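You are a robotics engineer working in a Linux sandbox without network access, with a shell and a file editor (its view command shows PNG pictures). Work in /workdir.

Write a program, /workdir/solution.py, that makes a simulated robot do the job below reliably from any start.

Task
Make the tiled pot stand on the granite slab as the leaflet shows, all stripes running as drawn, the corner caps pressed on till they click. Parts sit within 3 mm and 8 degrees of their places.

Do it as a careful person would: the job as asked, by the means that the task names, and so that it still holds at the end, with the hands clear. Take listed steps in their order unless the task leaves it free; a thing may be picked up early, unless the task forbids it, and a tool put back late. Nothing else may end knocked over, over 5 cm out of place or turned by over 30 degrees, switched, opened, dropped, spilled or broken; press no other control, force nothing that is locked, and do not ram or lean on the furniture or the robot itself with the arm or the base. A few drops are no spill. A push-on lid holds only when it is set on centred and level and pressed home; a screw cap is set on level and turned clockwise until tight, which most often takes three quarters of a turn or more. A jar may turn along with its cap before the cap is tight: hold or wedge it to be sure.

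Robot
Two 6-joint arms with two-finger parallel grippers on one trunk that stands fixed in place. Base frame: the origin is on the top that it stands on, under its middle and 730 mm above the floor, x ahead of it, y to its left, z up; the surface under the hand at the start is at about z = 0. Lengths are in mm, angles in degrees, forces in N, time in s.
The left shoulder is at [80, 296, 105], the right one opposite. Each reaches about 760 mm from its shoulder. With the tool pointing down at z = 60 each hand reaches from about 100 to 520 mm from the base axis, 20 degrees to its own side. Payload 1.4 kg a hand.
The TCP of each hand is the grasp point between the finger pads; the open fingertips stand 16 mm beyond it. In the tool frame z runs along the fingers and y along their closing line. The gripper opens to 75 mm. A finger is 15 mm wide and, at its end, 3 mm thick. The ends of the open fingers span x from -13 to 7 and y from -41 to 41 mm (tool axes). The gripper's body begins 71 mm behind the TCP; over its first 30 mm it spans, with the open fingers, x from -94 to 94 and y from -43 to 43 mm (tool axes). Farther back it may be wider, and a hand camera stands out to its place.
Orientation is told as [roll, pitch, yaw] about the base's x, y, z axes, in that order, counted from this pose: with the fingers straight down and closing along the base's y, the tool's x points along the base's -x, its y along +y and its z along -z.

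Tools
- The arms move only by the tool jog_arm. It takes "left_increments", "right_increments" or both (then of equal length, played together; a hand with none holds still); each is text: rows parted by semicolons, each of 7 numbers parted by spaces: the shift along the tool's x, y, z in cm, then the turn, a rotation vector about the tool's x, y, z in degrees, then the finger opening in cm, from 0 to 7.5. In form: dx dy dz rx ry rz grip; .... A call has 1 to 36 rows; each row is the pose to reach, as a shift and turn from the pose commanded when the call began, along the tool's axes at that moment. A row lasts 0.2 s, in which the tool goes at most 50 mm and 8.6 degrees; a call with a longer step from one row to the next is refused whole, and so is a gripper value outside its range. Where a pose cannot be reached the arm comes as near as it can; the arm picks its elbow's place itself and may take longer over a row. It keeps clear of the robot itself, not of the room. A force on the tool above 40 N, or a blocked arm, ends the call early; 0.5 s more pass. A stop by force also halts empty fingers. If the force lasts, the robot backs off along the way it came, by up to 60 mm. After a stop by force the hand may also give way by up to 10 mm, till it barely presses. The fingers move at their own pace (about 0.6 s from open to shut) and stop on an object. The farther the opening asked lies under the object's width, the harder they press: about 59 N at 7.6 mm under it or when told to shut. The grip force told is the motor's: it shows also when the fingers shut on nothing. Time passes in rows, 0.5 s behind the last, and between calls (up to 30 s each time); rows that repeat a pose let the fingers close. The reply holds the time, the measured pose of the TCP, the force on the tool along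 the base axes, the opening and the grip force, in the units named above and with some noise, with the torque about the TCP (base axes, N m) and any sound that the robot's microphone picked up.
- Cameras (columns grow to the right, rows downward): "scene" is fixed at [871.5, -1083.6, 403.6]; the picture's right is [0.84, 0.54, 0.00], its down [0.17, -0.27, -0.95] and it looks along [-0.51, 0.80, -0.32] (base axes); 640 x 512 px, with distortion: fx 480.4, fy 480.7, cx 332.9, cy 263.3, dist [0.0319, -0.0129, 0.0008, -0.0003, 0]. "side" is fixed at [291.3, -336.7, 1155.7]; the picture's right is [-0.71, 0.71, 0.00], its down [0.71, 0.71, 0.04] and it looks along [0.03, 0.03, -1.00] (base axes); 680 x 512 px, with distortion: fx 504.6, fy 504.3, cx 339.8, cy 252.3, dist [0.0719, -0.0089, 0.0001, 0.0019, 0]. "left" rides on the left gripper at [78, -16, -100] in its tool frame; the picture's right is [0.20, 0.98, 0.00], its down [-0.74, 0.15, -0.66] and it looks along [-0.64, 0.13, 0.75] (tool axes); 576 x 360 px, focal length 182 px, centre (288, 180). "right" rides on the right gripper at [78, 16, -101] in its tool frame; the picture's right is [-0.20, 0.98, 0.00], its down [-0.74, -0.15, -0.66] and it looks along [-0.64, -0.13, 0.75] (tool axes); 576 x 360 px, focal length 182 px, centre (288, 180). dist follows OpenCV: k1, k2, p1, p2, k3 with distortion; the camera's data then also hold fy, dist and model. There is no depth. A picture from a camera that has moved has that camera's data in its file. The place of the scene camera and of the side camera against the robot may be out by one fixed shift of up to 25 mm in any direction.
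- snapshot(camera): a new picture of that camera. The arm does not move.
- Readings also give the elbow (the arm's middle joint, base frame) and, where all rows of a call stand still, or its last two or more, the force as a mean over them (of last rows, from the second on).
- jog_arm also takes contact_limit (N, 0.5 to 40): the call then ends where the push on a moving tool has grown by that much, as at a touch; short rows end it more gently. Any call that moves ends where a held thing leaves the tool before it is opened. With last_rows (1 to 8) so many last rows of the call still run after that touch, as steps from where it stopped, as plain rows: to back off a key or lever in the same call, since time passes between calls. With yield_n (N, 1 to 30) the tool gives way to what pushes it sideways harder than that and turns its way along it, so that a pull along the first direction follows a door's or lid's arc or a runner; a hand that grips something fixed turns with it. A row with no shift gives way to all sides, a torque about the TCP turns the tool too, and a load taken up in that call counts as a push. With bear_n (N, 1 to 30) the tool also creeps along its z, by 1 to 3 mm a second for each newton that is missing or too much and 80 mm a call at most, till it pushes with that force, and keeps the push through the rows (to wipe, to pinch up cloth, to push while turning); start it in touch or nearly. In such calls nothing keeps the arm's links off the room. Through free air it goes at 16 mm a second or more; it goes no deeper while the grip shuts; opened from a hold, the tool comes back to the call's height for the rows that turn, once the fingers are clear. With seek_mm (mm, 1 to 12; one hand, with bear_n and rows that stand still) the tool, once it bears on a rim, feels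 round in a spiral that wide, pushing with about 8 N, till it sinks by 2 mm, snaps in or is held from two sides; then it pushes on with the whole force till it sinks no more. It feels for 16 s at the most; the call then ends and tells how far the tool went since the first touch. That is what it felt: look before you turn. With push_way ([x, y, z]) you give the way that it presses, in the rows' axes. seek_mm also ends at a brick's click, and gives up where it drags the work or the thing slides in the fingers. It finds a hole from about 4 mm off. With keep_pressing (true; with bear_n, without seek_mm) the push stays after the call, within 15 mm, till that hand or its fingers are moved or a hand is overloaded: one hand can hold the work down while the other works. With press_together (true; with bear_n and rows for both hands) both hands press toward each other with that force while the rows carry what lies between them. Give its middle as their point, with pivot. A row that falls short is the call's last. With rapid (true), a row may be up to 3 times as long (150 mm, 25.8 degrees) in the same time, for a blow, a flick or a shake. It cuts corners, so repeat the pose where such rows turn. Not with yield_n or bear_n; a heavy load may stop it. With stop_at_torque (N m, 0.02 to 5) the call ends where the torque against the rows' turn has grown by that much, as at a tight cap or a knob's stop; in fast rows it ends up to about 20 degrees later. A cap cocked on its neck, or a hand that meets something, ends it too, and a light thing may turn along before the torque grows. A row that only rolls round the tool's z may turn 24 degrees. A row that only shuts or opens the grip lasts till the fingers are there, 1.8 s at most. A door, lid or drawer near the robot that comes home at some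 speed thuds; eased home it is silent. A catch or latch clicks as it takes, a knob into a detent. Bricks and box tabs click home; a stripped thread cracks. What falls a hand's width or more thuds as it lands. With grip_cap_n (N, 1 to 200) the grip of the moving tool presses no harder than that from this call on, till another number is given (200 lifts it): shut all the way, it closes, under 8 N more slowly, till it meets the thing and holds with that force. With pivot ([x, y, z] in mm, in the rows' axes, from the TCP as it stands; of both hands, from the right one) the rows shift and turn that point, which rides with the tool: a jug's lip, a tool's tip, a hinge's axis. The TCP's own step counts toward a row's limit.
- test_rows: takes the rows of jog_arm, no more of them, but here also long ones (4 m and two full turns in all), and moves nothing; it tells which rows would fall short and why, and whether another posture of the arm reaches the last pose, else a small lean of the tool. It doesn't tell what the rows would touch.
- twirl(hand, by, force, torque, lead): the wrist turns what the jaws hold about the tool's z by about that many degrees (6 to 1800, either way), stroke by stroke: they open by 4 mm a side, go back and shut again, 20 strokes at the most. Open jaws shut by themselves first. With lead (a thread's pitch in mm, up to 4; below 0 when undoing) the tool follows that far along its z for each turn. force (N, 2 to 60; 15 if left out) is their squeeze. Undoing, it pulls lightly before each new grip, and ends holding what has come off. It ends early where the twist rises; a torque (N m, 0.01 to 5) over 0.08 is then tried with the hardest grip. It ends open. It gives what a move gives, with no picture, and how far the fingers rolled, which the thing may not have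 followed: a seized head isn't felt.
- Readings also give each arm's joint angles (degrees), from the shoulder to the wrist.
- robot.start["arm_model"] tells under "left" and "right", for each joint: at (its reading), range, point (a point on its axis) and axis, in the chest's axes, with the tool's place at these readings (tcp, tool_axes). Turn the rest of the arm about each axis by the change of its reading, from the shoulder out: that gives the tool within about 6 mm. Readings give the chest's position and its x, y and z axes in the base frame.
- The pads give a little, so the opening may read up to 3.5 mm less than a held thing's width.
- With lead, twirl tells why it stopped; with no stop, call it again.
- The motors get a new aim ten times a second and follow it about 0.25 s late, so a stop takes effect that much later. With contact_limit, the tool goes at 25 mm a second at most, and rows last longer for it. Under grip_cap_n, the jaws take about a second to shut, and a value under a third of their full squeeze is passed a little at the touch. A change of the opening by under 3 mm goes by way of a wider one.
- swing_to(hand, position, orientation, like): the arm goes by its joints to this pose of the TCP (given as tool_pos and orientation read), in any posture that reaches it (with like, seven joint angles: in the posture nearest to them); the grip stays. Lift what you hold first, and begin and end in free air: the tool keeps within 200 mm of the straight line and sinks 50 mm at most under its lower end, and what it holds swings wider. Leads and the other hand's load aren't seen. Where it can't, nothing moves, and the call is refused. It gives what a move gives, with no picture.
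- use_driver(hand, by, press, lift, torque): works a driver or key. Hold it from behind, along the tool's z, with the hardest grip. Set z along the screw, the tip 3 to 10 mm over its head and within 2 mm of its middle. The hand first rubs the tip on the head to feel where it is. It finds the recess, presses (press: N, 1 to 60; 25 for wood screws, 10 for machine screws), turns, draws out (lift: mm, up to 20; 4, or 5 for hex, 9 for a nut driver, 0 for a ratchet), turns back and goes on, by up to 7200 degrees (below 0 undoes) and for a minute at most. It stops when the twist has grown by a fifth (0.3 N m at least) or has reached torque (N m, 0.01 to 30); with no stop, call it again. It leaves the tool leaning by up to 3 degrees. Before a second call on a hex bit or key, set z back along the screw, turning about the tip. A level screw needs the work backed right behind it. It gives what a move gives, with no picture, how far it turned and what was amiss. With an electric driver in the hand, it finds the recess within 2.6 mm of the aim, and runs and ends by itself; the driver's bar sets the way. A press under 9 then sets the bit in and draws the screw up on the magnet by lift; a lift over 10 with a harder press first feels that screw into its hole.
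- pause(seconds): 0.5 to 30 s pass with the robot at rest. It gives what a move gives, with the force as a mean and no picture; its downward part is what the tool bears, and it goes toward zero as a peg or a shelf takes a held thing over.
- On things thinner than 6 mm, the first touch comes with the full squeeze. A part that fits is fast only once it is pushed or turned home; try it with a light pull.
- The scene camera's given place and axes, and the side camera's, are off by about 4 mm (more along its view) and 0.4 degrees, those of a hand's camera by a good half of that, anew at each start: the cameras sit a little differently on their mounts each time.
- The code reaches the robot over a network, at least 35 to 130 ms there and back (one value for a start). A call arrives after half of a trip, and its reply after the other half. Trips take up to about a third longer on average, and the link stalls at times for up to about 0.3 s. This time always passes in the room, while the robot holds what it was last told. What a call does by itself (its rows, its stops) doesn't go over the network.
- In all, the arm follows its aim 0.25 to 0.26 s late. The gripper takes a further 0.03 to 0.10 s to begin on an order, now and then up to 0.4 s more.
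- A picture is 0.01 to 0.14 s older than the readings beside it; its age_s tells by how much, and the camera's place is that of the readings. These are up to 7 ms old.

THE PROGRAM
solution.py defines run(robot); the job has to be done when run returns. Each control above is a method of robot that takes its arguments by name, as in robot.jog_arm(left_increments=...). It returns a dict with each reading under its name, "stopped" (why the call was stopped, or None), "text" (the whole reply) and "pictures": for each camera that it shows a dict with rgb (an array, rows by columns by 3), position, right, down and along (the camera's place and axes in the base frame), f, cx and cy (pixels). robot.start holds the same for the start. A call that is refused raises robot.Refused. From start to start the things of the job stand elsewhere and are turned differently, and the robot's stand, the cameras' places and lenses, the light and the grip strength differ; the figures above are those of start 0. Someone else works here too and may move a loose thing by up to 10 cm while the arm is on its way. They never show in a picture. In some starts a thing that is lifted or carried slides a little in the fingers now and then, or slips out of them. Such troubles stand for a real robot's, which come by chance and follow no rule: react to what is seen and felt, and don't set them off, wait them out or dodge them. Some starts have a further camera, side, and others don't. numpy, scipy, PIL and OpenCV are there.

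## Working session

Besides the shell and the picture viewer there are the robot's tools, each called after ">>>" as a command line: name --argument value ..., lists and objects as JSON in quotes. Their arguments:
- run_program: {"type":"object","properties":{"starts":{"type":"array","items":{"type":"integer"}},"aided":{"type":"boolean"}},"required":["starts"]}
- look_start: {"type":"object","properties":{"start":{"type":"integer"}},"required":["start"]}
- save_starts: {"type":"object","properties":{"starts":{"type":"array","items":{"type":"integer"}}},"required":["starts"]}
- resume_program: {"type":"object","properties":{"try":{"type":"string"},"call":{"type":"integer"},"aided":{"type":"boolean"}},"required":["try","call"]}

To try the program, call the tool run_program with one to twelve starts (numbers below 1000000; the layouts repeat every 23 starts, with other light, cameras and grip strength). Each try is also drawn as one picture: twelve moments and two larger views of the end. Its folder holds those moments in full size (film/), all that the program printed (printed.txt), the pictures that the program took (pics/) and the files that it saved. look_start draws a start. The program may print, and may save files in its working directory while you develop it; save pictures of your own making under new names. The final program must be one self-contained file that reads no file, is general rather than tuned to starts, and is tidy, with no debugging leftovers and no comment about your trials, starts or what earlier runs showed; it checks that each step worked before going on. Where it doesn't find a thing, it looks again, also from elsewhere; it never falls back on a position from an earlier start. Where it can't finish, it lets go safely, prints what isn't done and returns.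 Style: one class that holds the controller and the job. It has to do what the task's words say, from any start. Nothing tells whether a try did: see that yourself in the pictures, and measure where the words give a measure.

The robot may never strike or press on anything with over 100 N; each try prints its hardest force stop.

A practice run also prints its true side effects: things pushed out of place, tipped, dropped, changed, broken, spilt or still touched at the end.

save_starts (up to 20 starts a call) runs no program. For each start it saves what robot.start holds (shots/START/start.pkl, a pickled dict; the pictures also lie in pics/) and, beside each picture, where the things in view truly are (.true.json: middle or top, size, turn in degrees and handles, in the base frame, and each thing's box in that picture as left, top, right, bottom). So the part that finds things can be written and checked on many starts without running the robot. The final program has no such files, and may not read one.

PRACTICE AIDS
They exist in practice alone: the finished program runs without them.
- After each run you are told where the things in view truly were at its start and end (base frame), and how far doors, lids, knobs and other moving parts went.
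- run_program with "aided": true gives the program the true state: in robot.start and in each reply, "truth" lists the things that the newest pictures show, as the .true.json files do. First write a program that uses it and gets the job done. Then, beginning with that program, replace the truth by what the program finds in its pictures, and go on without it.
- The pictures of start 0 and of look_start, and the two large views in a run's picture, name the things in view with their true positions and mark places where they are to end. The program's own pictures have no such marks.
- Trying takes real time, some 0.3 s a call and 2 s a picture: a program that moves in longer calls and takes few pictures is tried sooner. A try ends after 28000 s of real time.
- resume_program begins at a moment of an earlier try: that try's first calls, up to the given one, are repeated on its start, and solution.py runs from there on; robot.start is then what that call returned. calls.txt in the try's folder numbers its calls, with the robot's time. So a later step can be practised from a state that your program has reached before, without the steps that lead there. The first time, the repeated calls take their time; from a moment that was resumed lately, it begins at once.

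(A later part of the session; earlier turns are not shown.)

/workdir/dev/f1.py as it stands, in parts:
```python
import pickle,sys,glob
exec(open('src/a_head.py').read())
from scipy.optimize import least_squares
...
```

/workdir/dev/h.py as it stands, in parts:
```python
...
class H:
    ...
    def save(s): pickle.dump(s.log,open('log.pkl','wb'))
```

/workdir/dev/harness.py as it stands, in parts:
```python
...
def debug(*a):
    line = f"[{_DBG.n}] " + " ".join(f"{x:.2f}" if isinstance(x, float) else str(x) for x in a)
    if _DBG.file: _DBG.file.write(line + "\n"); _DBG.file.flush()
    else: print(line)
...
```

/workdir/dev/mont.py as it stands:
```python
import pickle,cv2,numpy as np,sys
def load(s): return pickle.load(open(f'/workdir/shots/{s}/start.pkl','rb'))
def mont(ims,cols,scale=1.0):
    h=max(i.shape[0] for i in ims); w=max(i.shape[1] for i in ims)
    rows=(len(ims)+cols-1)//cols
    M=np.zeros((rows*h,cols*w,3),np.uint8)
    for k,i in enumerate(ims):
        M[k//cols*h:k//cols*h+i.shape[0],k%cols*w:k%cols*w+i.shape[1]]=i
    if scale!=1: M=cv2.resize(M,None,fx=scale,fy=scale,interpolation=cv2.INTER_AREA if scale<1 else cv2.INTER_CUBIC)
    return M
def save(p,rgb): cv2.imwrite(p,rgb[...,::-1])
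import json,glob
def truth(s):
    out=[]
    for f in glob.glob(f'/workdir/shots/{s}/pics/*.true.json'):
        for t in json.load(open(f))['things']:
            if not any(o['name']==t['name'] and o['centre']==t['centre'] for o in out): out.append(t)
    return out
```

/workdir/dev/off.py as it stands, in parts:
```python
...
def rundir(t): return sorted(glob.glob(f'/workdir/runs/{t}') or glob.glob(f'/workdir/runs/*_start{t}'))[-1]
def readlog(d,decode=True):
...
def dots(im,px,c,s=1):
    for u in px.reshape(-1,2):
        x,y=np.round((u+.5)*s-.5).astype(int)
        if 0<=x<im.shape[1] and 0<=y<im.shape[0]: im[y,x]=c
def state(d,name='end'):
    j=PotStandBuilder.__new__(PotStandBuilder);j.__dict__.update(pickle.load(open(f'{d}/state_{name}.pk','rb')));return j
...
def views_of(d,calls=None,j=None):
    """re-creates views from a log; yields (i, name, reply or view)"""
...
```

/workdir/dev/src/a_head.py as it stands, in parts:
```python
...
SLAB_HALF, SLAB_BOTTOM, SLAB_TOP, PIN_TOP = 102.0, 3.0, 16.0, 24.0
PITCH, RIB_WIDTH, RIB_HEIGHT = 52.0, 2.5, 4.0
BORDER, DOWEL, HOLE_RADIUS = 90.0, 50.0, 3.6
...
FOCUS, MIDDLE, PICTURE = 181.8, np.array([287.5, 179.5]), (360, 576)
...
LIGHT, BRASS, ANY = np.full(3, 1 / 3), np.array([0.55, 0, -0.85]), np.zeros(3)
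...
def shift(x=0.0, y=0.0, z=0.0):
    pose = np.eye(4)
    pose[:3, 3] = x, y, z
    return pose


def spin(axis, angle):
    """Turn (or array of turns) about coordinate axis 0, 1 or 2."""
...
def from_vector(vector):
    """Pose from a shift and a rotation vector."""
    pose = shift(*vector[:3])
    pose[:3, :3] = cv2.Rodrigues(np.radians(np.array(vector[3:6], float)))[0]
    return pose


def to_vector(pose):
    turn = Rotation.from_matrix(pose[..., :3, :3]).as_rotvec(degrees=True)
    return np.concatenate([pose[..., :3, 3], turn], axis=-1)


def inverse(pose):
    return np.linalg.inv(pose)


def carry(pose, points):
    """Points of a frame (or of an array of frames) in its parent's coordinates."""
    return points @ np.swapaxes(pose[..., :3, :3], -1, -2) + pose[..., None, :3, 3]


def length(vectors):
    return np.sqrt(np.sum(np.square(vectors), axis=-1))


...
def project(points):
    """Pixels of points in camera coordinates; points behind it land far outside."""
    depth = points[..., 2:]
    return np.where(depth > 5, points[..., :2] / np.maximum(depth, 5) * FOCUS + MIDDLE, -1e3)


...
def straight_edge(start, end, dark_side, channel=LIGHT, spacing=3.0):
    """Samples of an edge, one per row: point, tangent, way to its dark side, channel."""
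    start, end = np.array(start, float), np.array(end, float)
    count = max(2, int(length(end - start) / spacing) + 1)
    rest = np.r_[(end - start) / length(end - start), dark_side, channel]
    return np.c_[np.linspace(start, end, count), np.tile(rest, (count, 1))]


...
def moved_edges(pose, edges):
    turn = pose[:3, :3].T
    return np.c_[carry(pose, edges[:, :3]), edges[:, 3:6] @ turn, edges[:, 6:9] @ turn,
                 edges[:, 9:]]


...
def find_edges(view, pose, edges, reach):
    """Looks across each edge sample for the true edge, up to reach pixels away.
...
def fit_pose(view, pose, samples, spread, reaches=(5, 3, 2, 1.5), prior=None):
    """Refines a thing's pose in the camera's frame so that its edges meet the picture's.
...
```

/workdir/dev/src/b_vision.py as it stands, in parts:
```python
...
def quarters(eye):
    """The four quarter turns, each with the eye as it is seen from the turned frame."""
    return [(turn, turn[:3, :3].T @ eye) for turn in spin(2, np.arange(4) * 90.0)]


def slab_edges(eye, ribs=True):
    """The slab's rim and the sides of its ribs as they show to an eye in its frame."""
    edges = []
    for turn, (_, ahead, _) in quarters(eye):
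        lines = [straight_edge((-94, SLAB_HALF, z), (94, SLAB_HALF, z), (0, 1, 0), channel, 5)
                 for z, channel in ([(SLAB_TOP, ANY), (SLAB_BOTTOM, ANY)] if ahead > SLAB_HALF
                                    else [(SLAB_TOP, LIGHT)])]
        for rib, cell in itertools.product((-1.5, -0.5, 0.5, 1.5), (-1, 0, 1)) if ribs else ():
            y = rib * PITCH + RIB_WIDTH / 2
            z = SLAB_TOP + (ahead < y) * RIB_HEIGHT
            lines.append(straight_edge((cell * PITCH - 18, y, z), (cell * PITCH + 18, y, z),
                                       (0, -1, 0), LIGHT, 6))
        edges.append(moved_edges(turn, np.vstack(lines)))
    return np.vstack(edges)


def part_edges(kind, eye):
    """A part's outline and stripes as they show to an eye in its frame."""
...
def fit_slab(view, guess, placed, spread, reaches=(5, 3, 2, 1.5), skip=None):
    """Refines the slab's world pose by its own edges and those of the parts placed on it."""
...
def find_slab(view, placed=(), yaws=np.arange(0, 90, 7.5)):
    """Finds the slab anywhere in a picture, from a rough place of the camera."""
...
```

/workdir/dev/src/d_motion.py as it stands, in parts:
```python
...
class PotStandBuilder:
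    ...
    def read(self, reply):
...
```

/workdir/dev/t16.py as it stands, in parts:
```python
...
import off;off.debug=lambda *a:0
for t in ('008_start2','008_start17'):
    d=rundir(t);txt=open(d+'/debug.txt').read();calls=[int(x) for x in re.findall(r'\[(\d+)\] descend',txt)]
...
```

```bash
cd /workdir/dev; cat > t17.py <<'E'
from off import *
import off;off.debug=lambda *a:0
for t in ('008_start2','008_start17'):
    d=rundir(t);L=readlog(d,False)
    for i,(n,k,r) in enumerate(L):
        if isinstance(r,dict) and r.get('heard'): print(t,i,n,repr(r['heard']))
    print([ (n,round(L[i][2].get('clock',0))) for i,(n,k,r) in enumerate(L) if isinstance(r,dict) and 'clock' in r and i in range(54,92)])
print(L[60][2].keys(),L[61][2].keys())
print(L[60][2]['text'])
E
python3 t17.py; grep "slab \[" ../runs/008_start2/debug.txt | sed -n '1,40p'
```

```text
008_start2 236 jog_arm 'snap'
008_start2 238 jog_arm 'pop'
008_start2 240 jog_arm 'snap'
008_start2 241 jog_arm 'pop'
008_start2 242 jog_arm 'snap'
008_start2 243 jog_arm 'pop'
[('jog_arm', 128), ('jog_arm', 134), ('jog_arm', 168), ('jog_arm', 170), ('jog_arm', 174), ('jog_arm', 177), ('jog_arm', 181), ('jog_arm', 184), ('jog_arm', 188), ('jog_arm', 189), ('jog_arm', 192), ('jog_arm', 194), ('jog_arm', 197), ('jog_arm', 200), ('jog_arm', 204), ('jog_arm', 205), ('jog_arm', 207), ('jog_arm', 208), ('jog_arm', 210), ('jog_arm', 212), ('jog_arm', 213), ('jog_arm', 215), ('jog_arm', 217)]
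008_start17 176 jog_arm 'snap'
008_start17 178 jog_arm 'pop'
[('jog_arm', 132), ('jog_arm', 167), ('jog_arm', 171), ('jog_arm', 175), ('jog_arm', 178), ('jog_arm', 182), ('jog_arm', 185), ('jog_arm', 189), ('jog_arm', 191), ('jog_arm', 193), ('jog_arm', 196), ('jog_arm', 199), ('jog_arm', 202), ('jog_arm', 206), ('jog_arm', 207), ('jog_arm', 209), ('jog_arm', 210), ('jog_arm', 212), ('jog_arm', 214), ('jog_arm', 215), ('jog_arm', 217), ('jog_arm', 218), ('jog_arm', 223), ('jog_arm', 227)]
dict_keys(['stopped', 'text', 'clock', 'left_tool_pos', 'left_orientation', 'left_ft_force', 'left_moment', 'left_gripper_width', 'left_grasp_force', 'left_joint angles', 'left_elbow', 'right_tool_pos', 'right_orientation', 'right_ft_force', 'right_moment', 'right_gripper_width', 'right_grasp_force', 'right_joint angles', 'right_elbow', "left joints allow a turn about the tool's z of", 'chest position', 'chest axes', 'pictures']) dict_keys(['stopped', 'text', 'taken', 'pictures'])
clock: 174.7
left_tool_pos: [170.6, -28.3, 19.8]
left_orientation: [0.8, 0.6, 27.4]
left_ft_force: [0.8, 0.4, 5.1]
left_moment: [-0.1, 0.0, 0.02]
left_gripper_width: 36.7
left_grasp_force: 0.0
left_joint angles: [63.8, 20.2, 0.0, 105.2, 55.4, 89.4, 91.2]
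left_elbow: [109.8, 196.8, 353.5]
right_tool_pos: [157.6, -461.3, 161.1]
right_orientation: [0.5, -1.3, -60.2]
right_ft_force: [0.8, -1.0, 0.3]
right_moment: [0.01, -0.01, -0.03]
right_gripper_width: 75.1
right_grasp_force: 0.0
right_joint angles: [-59.4, -9.3, 0.0, 104.7, 83.3, 89.6, 0.8]
right_elbow: [51.5, -280.6, 365.7]
left joints allow a turn about the tool's z of: [220.0, -20.0]
chest position: [-0.2, -0.0, 105.1]
chest axes: [[1.0, 0.0, 0.0], [0.0, 1.0, 0.0], [0.0, 0.0, 1.0]]
[75] slab [-2.38 -0.55  1.03  0.35 -0.09 -0.48] 377 0.94
[77] slab [ 0.94 -0.9  -0.85 -0.21 -0.16 -0.02] 302 0.83
[79] slab [ 0.03 -0.19  0.2  -0.03 -0.01 -0.01] 310 0.84
[81] slab [-0.15  0.51 -0.49  0.03  0.05  0.04] 300 0.83
[88] slab [-0.72  0.62  0.39  0.11  0.14 -0.  ] 287 0.81
[91] slab [ 0.44 -1.21  0.41 -0.18 -0.13 -0.08] 305 0.83
[112] slab [-2.58 -0.1   0.24 -0.03  0.03 -0.42] 296 0.87
[114] slab [ 0.5  -0.97 -0.81 -0.1  -0.01 -0.19] 246 0.81
[116] slab [-0.21  0.22  0.65 -0.01 -0.04  0.03] 251 0.81
[118] slab [-0.12 -0.07 -0.63 -0.    0.03 -0.01] 247 0.81
[128] slab [-0.03 -0.18 -0.19  0.15  0.31 -0.03] 231 0.81
[131] slab [ 0.15  0.46  0.83 -0.05 -0.21  0.03] 257 0.82
[185] slab [-3.05 -1.48  1.62  0.77  0.34 -0.51] 200 0.85
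[187] slab [ 1.05  0.61 -0.52 -0.2   0.41 -0.19] 190 0.89
[189] slab [ 0.15 -0.48  0.07 -0.06  0.06 -0.02] 190 0.88
[191] slab [-0.12  0.5  -0.62  0.12 -0.    0.03] 177 0.88
[198] slab [-0.07 -0.94  0.49 -0.14 -0.03  0.03] 175 0.88
[201] slab [-0.2   0.68  1.25  0.01 -0.02 -0.  ] 199 0.90
[217] slab [-1.41  0.25  1.16  0.03  0.46 -0.32] 129 1.00
[219] slab [-0.67 -0.49  0.43 -0.24 -0.05 -0.04] 114 0.85
[221] slab [ 0.16 -0.4   0.38 -0.06 -0.05 -0.04] 109 0.83
[223] slab [-0.11 -0.08 -1.95 -0.1   0.11  0.02] 108 0.82
[225] slab [-0.17 -0.08  0.7   0.05 -0.04  0.  ] 110 0.83
[227] slab [ 0.12  0.14  0.11 -0.   -0.05 -0.02] 112 0.83
[229] slab [ 0.2  -0.44 -0.82 -0.03  0.05 -0.03] 108 0.82
[231] slab [-0.27  0.39  0.93  0.01  0.07  0.09] 115 0.86
[233] slab [ 0.04 -0.03  0.7   0.02 -0.17 -0.06] 111 0.82
[235] slab [-0.11 -0.19 -1.06 -0.01  0.01  0.  ] 105 0.83
[245] slab [-0.23  0.06  0.1   0.01  0.03 -0.01] 104 0.83
[248] slab [ 0.35 -0.42  0.64  0.02  0.11  0.07] 103 0.83
[285] slab [-2.26 -2.51 -0.07  0.08  0.29 -0.72] 377 0.87
[287] slab [-0.79  1.89  0.59  0.1  -0.16  0.36] 341 0.84
[289] slab [ 0.06  0.31 -0.31 -0.01  0.07 -0.03] 303 0.82
[291] slab [-0.23 -0.01 -0.69  0.01 -0.02 -0.03] 299 0.84
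[293] slab [ 0.26 -0.06  0.82 -0.03 -0.04  0.03] 298 0.83
[295] slab [-0.01  0.06  0.15 -0.01 -0.05 -0.  ] 300 0.82
[297] slab [-0.04  0.35 -0.87  0.07  0.05  0.01] 306 0.82
[299] slab [ 0.25 -0.84  0.52 -0.12 -0.05 -0.05] 308 0.83
[301] slab [-0.06  0.75  0.25  0.14 -0.07 -0.  ] 325 0.85
[303] slab [-0.15 -0.08 -0.9  -0.03  0.11  0.05] 307 0.82
```

```bash
cd /workdir/dev; cat > t18.py <<'E'
from off import *
import off;off.debug=lambda *a:0
d=rundir('008_start2');j=state(d,'recal');ims=[]
for j,i,v in views_of(d,(91,131,201,248),j):
    f=find_slab(v) or fit_slab(v,j.slab,[],(10,10,5,1,1,3),(10,6,4,3,2,1.5))
    print(i,f.count,f.share,to_vector(inverse(j.slab)@v.camera@f.pose))
    E=slab_edges(inverse(f.pose)[:3,3]);e,px,nr,fd=find_edges(v,f.pose,E,2.5)
    miss=np.sum((px-project(carry(f.pose,e[:,:3])))*nr,1)
    s=2.4;im=cv2.resize(np.uint8(v.image),None,fx=s,fy=s,interpolation=cv2.INTER_CUBIC)
    P=project(carry(f.pose,e[:,:3]))
    for p,m,ok in zip(P,miss,fd): cv2.circle(im,tuple(np.round((p+.5)*s-.5).astype(int)),1,(0,255,0) if ok and abs(m)<.5 else (255,0,0) if not ok else (0,0,255) if m>0 else (255,0,255),-1)
    if i==131: save('a.png',im)
    r=np.abs(e[:,:2]).max(1)
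    for name,sel in (('rimtop',(r>101)&(e[:,2]>15)&(e[:,9]>0)),('rimtopnear',(r>101)&(e[:,2]>15)&(e[:,9]==0)),('rimbot',(r>101)&(e[:,2]<15)),('ribtop',(r<100)&(e[:,2]>17)),('ribfoot',(r<100)&(e[:,2]<17))):
        if sel.any(): print('  ',name,sel.sum(),fd[sel].mean().round(2),np.percentile(miss[sel&fd],[10,50,90]) if (sel&fd).any() else '')
E
python3 t18.py
```

```text
91 304 0.8260869565217391 [ 1.2  -1.52  0.61  0.1  -0.21 -0.29]
   rimtop 62 0.95 [-0.58 -0.2  -0.05]
   rimtopnear 20 1.0 [-0.24  0.58  1.02]
   rimbot 20 1.0 [-0.19 -0.11 -0.07]
   ribtop 132 0.98 [-1.2  -0.18  0.27]
   ribfoot 134 0.99 [-0.27  0.04  0.2 ]
131 260 0.8227848101265823 [ 0.9  -0.52  0.3  -0.08  0.09 -0.32]
   rimtop 56 0.91 [-0.51 -0.26 -0.12]
   rimtopnear 19 1.0 [-0.11  0.55  1.02]
   rimbot 18 1.0 [-0.25 -0.18 -0.11]
   ribtop 109 0.98 [-1.56 -0.17  0.07]
   ribfoot 114 0.97 [-0.35  0.01  0.23]
201 180 0.9473684210526315 [ 0.78 -0.71  2.6   0.84  0.13 -0.28]
   rimtop 56 0.95 [-0.51 -0.26  0.19]
   ribtop 66 1.0 [-0.53 -0.21  0.42]
   ribfoot 68 1.0 [-0.35 -0.16  0.43]
248 104 0.8387096774193549 [ 0.92 -0.99  1.57 -0.29  0.5  -0.04]
   rimtop 50 0.98 [-0.76 -0.23  0.07]
   ribtop 37 1.0 [-1.   -0.27  0.02]
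   ribfoot 37 1.0 [-0.37  0.22  0.5 ]
```

View /workdir/dev/a.png

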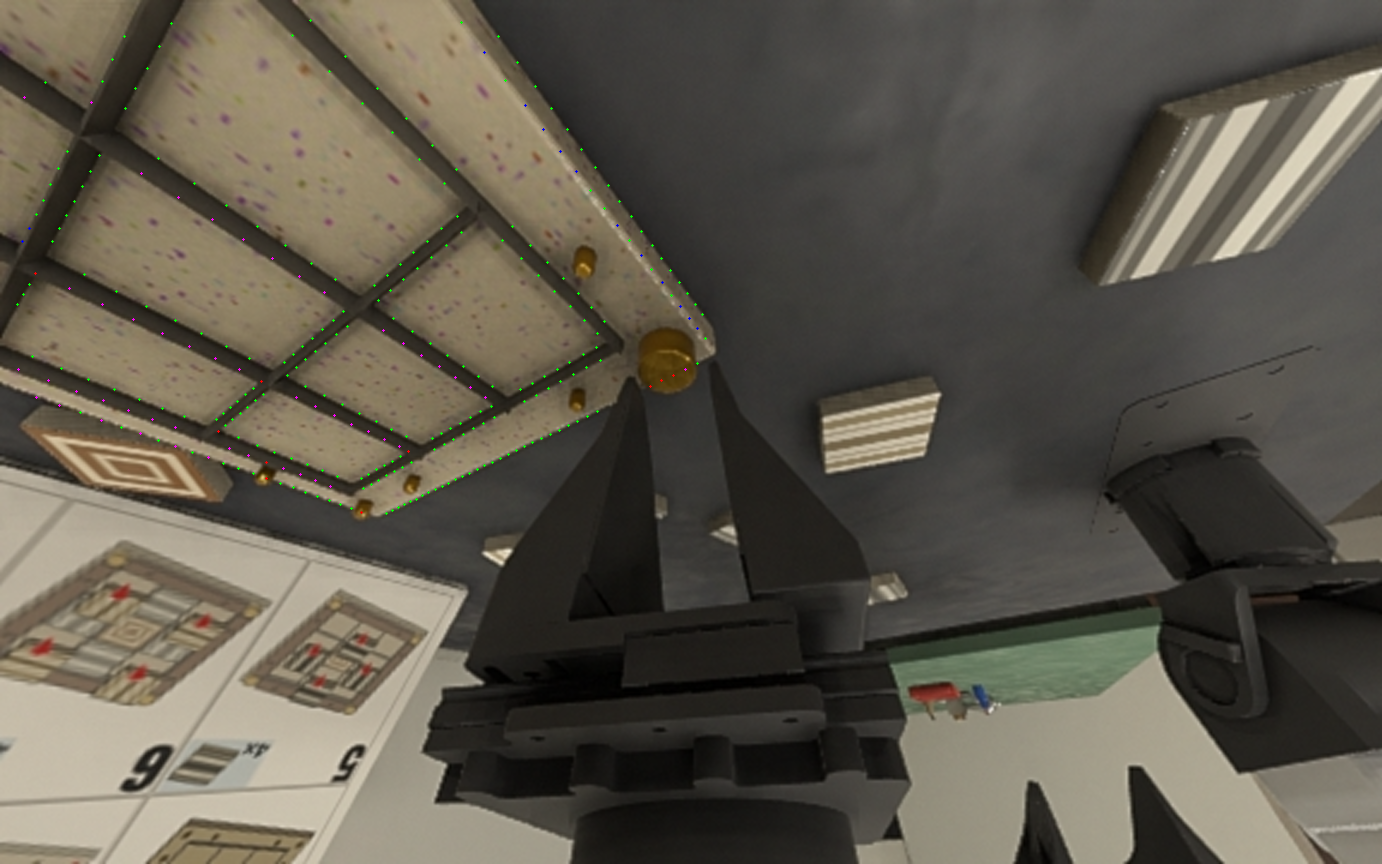

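```bash
cd /workdir/dev; cat > t19.py <<'E'
from off import *
import off;off.debug=lambda *a:0
from scipy.optimize import least_squares
V=[]
for t in ('008_start2','008_start17','007_start0','007_start13'):
    d=rundir(t);j=state(d,'recal');txt=open(d+'/debug.txt').read()
    calls=[int(x) for x in re.findall(r'\[(\d+)\] slab \[',txt) if int(x)<250][::2]+list(range(26,58))
    for j,i,v in views_of(d,calls,j):
        f=fit_slab(v,j.slab,[],(10,10,5,1,1,3),(10,6,4,3,2,1.5))
        if f.share>.75 and f.count>150 and length(f.pose[:3,3])<300: V.append((t,i,np.uint8(v.image),v.clear>0,f.pose))
print(len(V));pickle.dump(V,open('slabv.pkl','wb'))
E
python3 t19.py; cat > t20.py <<'E'
from off import *
from scipy.optimize import least_squares
V=pickle.load(open('slabv.pkl','rb'))
names=['ribh','ribw_top','ribw_foot','rimfar','rimnear','rimbot_z','rimbot_r','edgebias']
def E(eye,p):
    ed=[];g=[]
    for turn,(_,ahead,_) in quarters(eye):
        L=[]
        if ahead>102: L+=[(straight_edge((-94,p[4],16),(94,p[4],16),(0,1,0),ANY,5),4),(straight_edge((-94,p[6],p[5]),(94,p[6],p[5]),(0,1,0),LIGHT,5),5)]
        else: L+=[(straight_edge((-94,p[3],16),(94,p[3],16),(0,1,0),LIGHT,5),3)]
        for rib,cell in itertools.product((-1.5,-.5,.5,1.5),(-1,0,1)):
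            top=ahead<rib*52+1.25;y=rib*52+(p[1] if top else p[2])/2;z=16+top*p[0]
            L.append((straight_edge((cell*52-18,y,z),(cell*52+18,y,z),(0,-1,0),LIGHT,6),0 if top else 2))
        for e,k in L: ed.append(np.c_[moved_edges(turn,e),np.full(len(e),k)])
    e=np.vstack(ed);return np.c_[e,np.arange(len(e))]
p=np.array([4.8,2.5,2.5,102,102,3,102,0.]);poses=[v[4] for v in V]
for it in range(3):
    H=np.diag([1e-3,1e-3,1e-3,1e-3,1e-3,1e-3,1,1e-3]);b=np.zeros(8);res=[]
    for n,v in enumerate(V):
        view=Record(image=np.float32(v[2]),clear=np.float32(v[3]));eye=inverse(poses[n])[:3,3]
        poses[n]=fit_pose(view,poses[n],E(eye,p),(5,5,5,2,2,2),(2.5,1.5)).pose
        e,px,nr,fd=find_edges(view,poses[n],E(eye,p),2);e,px,nr=e[fd],px[fd],nr[fd];idx=e[:,-1].astype(int)
        f=lambda x:np.sum((project(carry(poses[n]@from_vector(x[8:]),E(eye,p+x[:8])[idx,:3]))-px)*nr,1)+(p[7]+x[7])*(e[:,12]!=4)
        r=f(np.zeros(14));J=np.array([(f(s)-r)/.01 for s in .01*np.eye(14)]).T;w=1/(1+(r/.4)**2);res.append(np.c_[r,e[:,12]])
        A=J.T*w@J;g=J.T*w@r;S=A[:8,8:]@inverse(A[8:,8:]);H+=A[:8,:8]-S@A[8:,:8];b+=g[:8]-S@g[8:]
    p=p-np.linalg.solve(H,b);res=np.vstack(res)
    print(dict(zip(names,p.round(2))),[np.percentile(res[res[:,1]==k,0],[10,50,90]) for k in (0,2,3,4,5)])
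E
python3 t20.py
```

```text
62
{'ribh': np.float64(4.95), 'ribw_top': np.float64(2.23), 'ribw_foot': np.float64(2.6), 'rimfar': np.float64(101.67), 'rimnear': np.float64(101.91), 'rimbot_z': np.float64(3.36), 'rimbot_r': np.float64(101.84), 'edgebias': np.float64(0.09)} [array([-0.56, -0.13,  0.26]), array([-0.43, -0.13,  0.15]), array([-0.14,  0.09,  0.35]), array([-0.98, -0.11,  0.37]), array([-0.08,  0.14,  0.36])]
{'ribh': np.float64(5.03), 'ribw_top': np.float64(2.08), 'ribw_foot': np.float64(2.64), 'rimfar': np.float64(101.55), 'rimnear': np.float64(101.91), 'rimbot_z': np.float64(3.46), 'rimbot_r': np.float64(101.79), 'edgebias': np.float64(0.12)} [array([-0.5 , -0.08,  0.31]), array([-0.27, -0.04,  0.2 ]), array([-0.12,  0.11,  0.34]), array([-0.9 , -0.04,  0.48]), array([-0.08,  0.09,  0.29])]
{'ribh': np.float64(5.07), 'ribw_top': np.float64(2.01), 'ribw_foot': np.float64(2.64), 'rimfar': np.float64(101.49), 'rimnear': np.float64(101.92), 'rimbot_z': np.float64(3.48), 'rimbot_r': np.float64(101.76), 'edgebias': np.float64(0.13)} [array([-0.49, -0.06,  0.34]), array([-0.22, -0.01,  0.22]), array([-0.12,  0.11,  0.34]), array([-0.87,  0.01,  0.54]), array([-0.09,  0.08,  0.28])]
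```

```bash
cd /workdir/dev; python3 - <<'E'
import re
p='src/a_head.py';s=open(p).read()
s=s.replace("PITCH, RIB_WIDTH, RIB_HEIGHT = 52.0, 2.5, 4.0","PITCH, RIB_WIDTH, RIB_HEIGHT, BEVEL = 52.0, 2.5, 5.0, 0.5")
open(p,'w').write(s)
p='src/b_vision.py';s=open(p).read()
old=s[s.index("        lines = [straight_edge((-94, SLAB_HALF, z)"):s.index("            lines.append(straight_edge((cell * PITCH - 18")]
new='''        y, z = ((SLAB_HALF, SLAB_BOTTOM + BEVEL) if ahead > SLAB_HALF
                else (SLAB_HALF - BEVEL, SLAB_TOP))
        lines = [straight_edge((-94, y, z), (94, y, z), (0, 1, 0), LIGHT, 5)]
        for rib, cell in itertools.product((-1.5, -0.5, 0.5, 1.5), (-1, 0, 1)) if ribs else ():
            y, z = rib * PITCH + RIB_WIDTH / 2, SLAB_TOP
            if ahead < y:
                y, z = y - BEVEL / 2, z + RIB_HEIGHT
'''
s=s.replace(old,new);open(p,'w').write(s)
E
cat > t21.py <<'E'
from off import *
V=pickle.load(open('slabv.pkl','rb'));ims=[];rows=[]
for t,i,im,cl,pose in V:
    if t[:3]!='008' or i<85: continue
    view=Record(image=np.float32(im),clear=np.float32(cl),camera=np.eye(4))
    pose=fit_pose(view,pose,slab_edges(inverse(pose)[:3,3]),(5,5,5,2,2,2),(2.5,1.5)).pose
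    for k in range(4):
        P=pose@spin(2,90*k)@shift(90,90,17);eye=inverse(P)[:3,3]
        f=fit_pose(view,P,part_edges('cap',eye),(4,4,4,.1,.1,.01),(3,2,1.5))
        if f.count>36 and length(eye)<220:
            d=to_vector(inverse(P)@f.pose)[:3];ray=-eye/length(eye)
            e,px,nr,fd=find_edges(view,P,np.c_[part_edges('cap',eye),np.minimum(np.arange(len(part_edges('cap',eye)))//14,3)],2.5)
            m=np.sum((px-project(carry(P,e[:,:3])))*nr,1)*length(eye)/FOCUS
            print(t,i,k,round(length(eye)),'elev',round(np.degrees(np.arcsin(eye[2]/length(eye)))),d,'along',round(d@ray,1),np.array([np.median(m[(e[:,12]==g)&fd]) for g in range(4)]))
            c=project(carry(P,np.array([[0,0,5.]])))[0];h=int(17*FOCUS/P[2,3]);s=180/(2*h);M=np.array([[s,0,90-s*c[0]],[0,s,90-s*c[1]]]);z=cv2.warpAffine(im,M,(180,180),flags=cv2.INTER_CUBIC)
            dots(z,project(carry(P,part_edges('cap',eye)[:,:3]))*s+M[:,2],(0,255,0));ims.append(z)
save('a.png',mont(ims[:18],6))
E
python3 t21.py 2>&1 | grep -v Warn
```

```text
Traceback (most recent call last):
  File "/workdir/dev/t21.py", line 17, in <module>
    save('a.png',mont(ims[:18],6))
                 ~~~~^^^^^^^^^^^^
  File "/workdir/dev/mont.py", line 4, in mont
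    h=max(i.shape[0] for i in ims); w=max(i.shape[1] for i in ims)
ValueError: max() iterable argument is empty
```

View /workdir/dev/a.png

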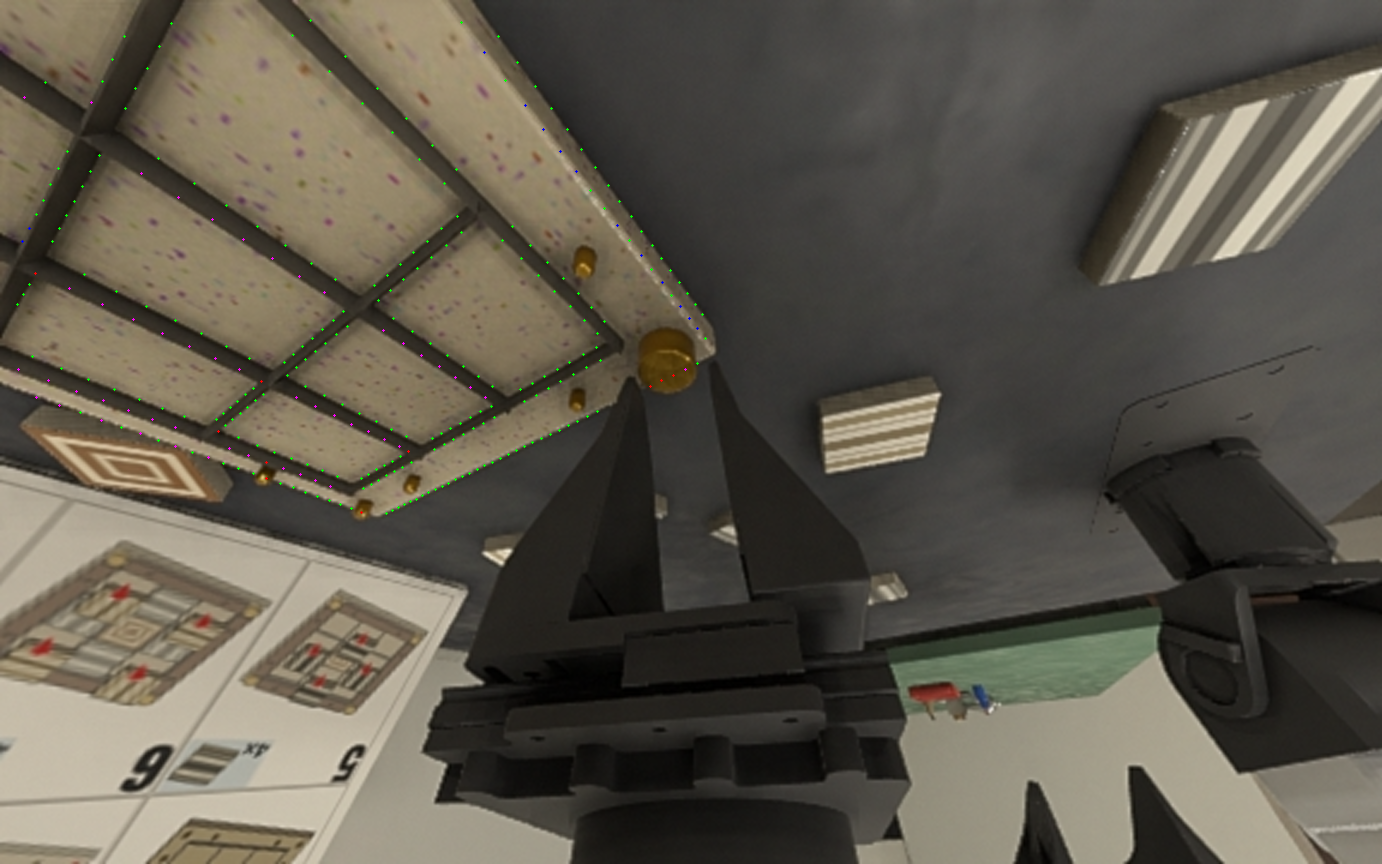

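```bash
cd /workdir/dev; cat > t21.py <<'E'
from off import *
import off;off.debug=lambda *a:0
ims=[]
for t in ('008_start2','008_start17'):
  d=rundir(t);j=state(d,'recal');txt=open(d+'/debug.txt').read()
  calls=[int(x) for x in re.findall(r'\[(\d+)\] PLACED',txt)]+([185,217,285,323,366,402,438] if t[-1]=='2' else [])
  for j,i,view in views_of(d,calls,j):
    f=fit_slab(view,j.slab,[],(10,10,5,1,1,3),(10,6,4,3,2,1.5));pose=f.pose;im=np.uint8(view.image)
    for k in range(4):
        P=pose@spin(2,90*k)@shift(90,90,17);eye=inverse(P)[:3,3]
        g=fit_pose(view,P,part_edges('cap',eye),(4,4,4,.1,.1,.01),(3,2,1.5))
        if g.count>30 and length(eye)<220:
            dd=to_vector(inverse(P)@g.pose)[:3];ray=-eye/length(eye)
            e,px,nr,fd=find_edges(view,P,np.c_[part_edges('cap',eye),np.minimum(np.arange(len(part_edges('cap',eye)))//14,3)],2.5)
            m=np.sum((px-project(carry(P,e[:,:3])))*nr,1)*length(eye)/FOCUS
            print(t,i,k,round(f.share,2),round(length(eye)),'elev',round(np.degrees(np.arcsin(eye[2]/length(eye)))),dd,'along',round(dd@ray,1),np.array([np.median(m[(e[:,12]==g)&fd]) for g in range(4)]))
            c=project(carry(P,np.array([[0,0,5.]])))[0];h=int(17*FOCUS/P[2,3]);s=180/(2*h);M=np.array([[s,0,90-s*c[0]],[0,s,90-s*c[1]]]);z=cv2.warpAffine(im,M,(180,180),flags=cv2.INTER_CUBIC)
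            dots(z,project(carry(P,part_edges('cap',eye)[:,:3]))*s+M[:,2],(0,255,0));ims.append(z)
save('a.png',mont(ims[:18],6))
E
python3 t21.py 2>&1 | grep -v Warn
```

```text
  return _methods._mean(a, axis=axis, dtype=dtype,
  ret = ret.dtype.type(ret / rcount)
008_start2 91 2 0.97 151 elev 54 [-2.7   2.81 -4.74] along 6.1 [-0.29 -0.14 -0.81 -0.67]
008_start2 131 1 0.95 149 elev 48 [ 2.9  -2.84 -4.19] along 5.8 [-0.49  0.16 -0.78 -0.42]
008_start2 248 0 0.97 149 elev 46 [ 3.75  1.71 -4.56] along 6.1 [-0.79  0.49 -0.29 -0.33]
008_start2 438 2 0.43 167 elev 47 [ 0.32  1.68 -1.05] along 1.9 [ 0.7  -0.73   nan -1.27]
008_start2 465 2 0.57 162 elev 47 [-0.49  2.54 -2.3 ] along 3.4 [-0.09 -0.85 -1.29 -0.56]
008_start17 182 3 0.95 143 elev 48 [-1.74  3.54 -4.12] along 5.7 [-0.47  0.27 -0.66 -0.34]
```

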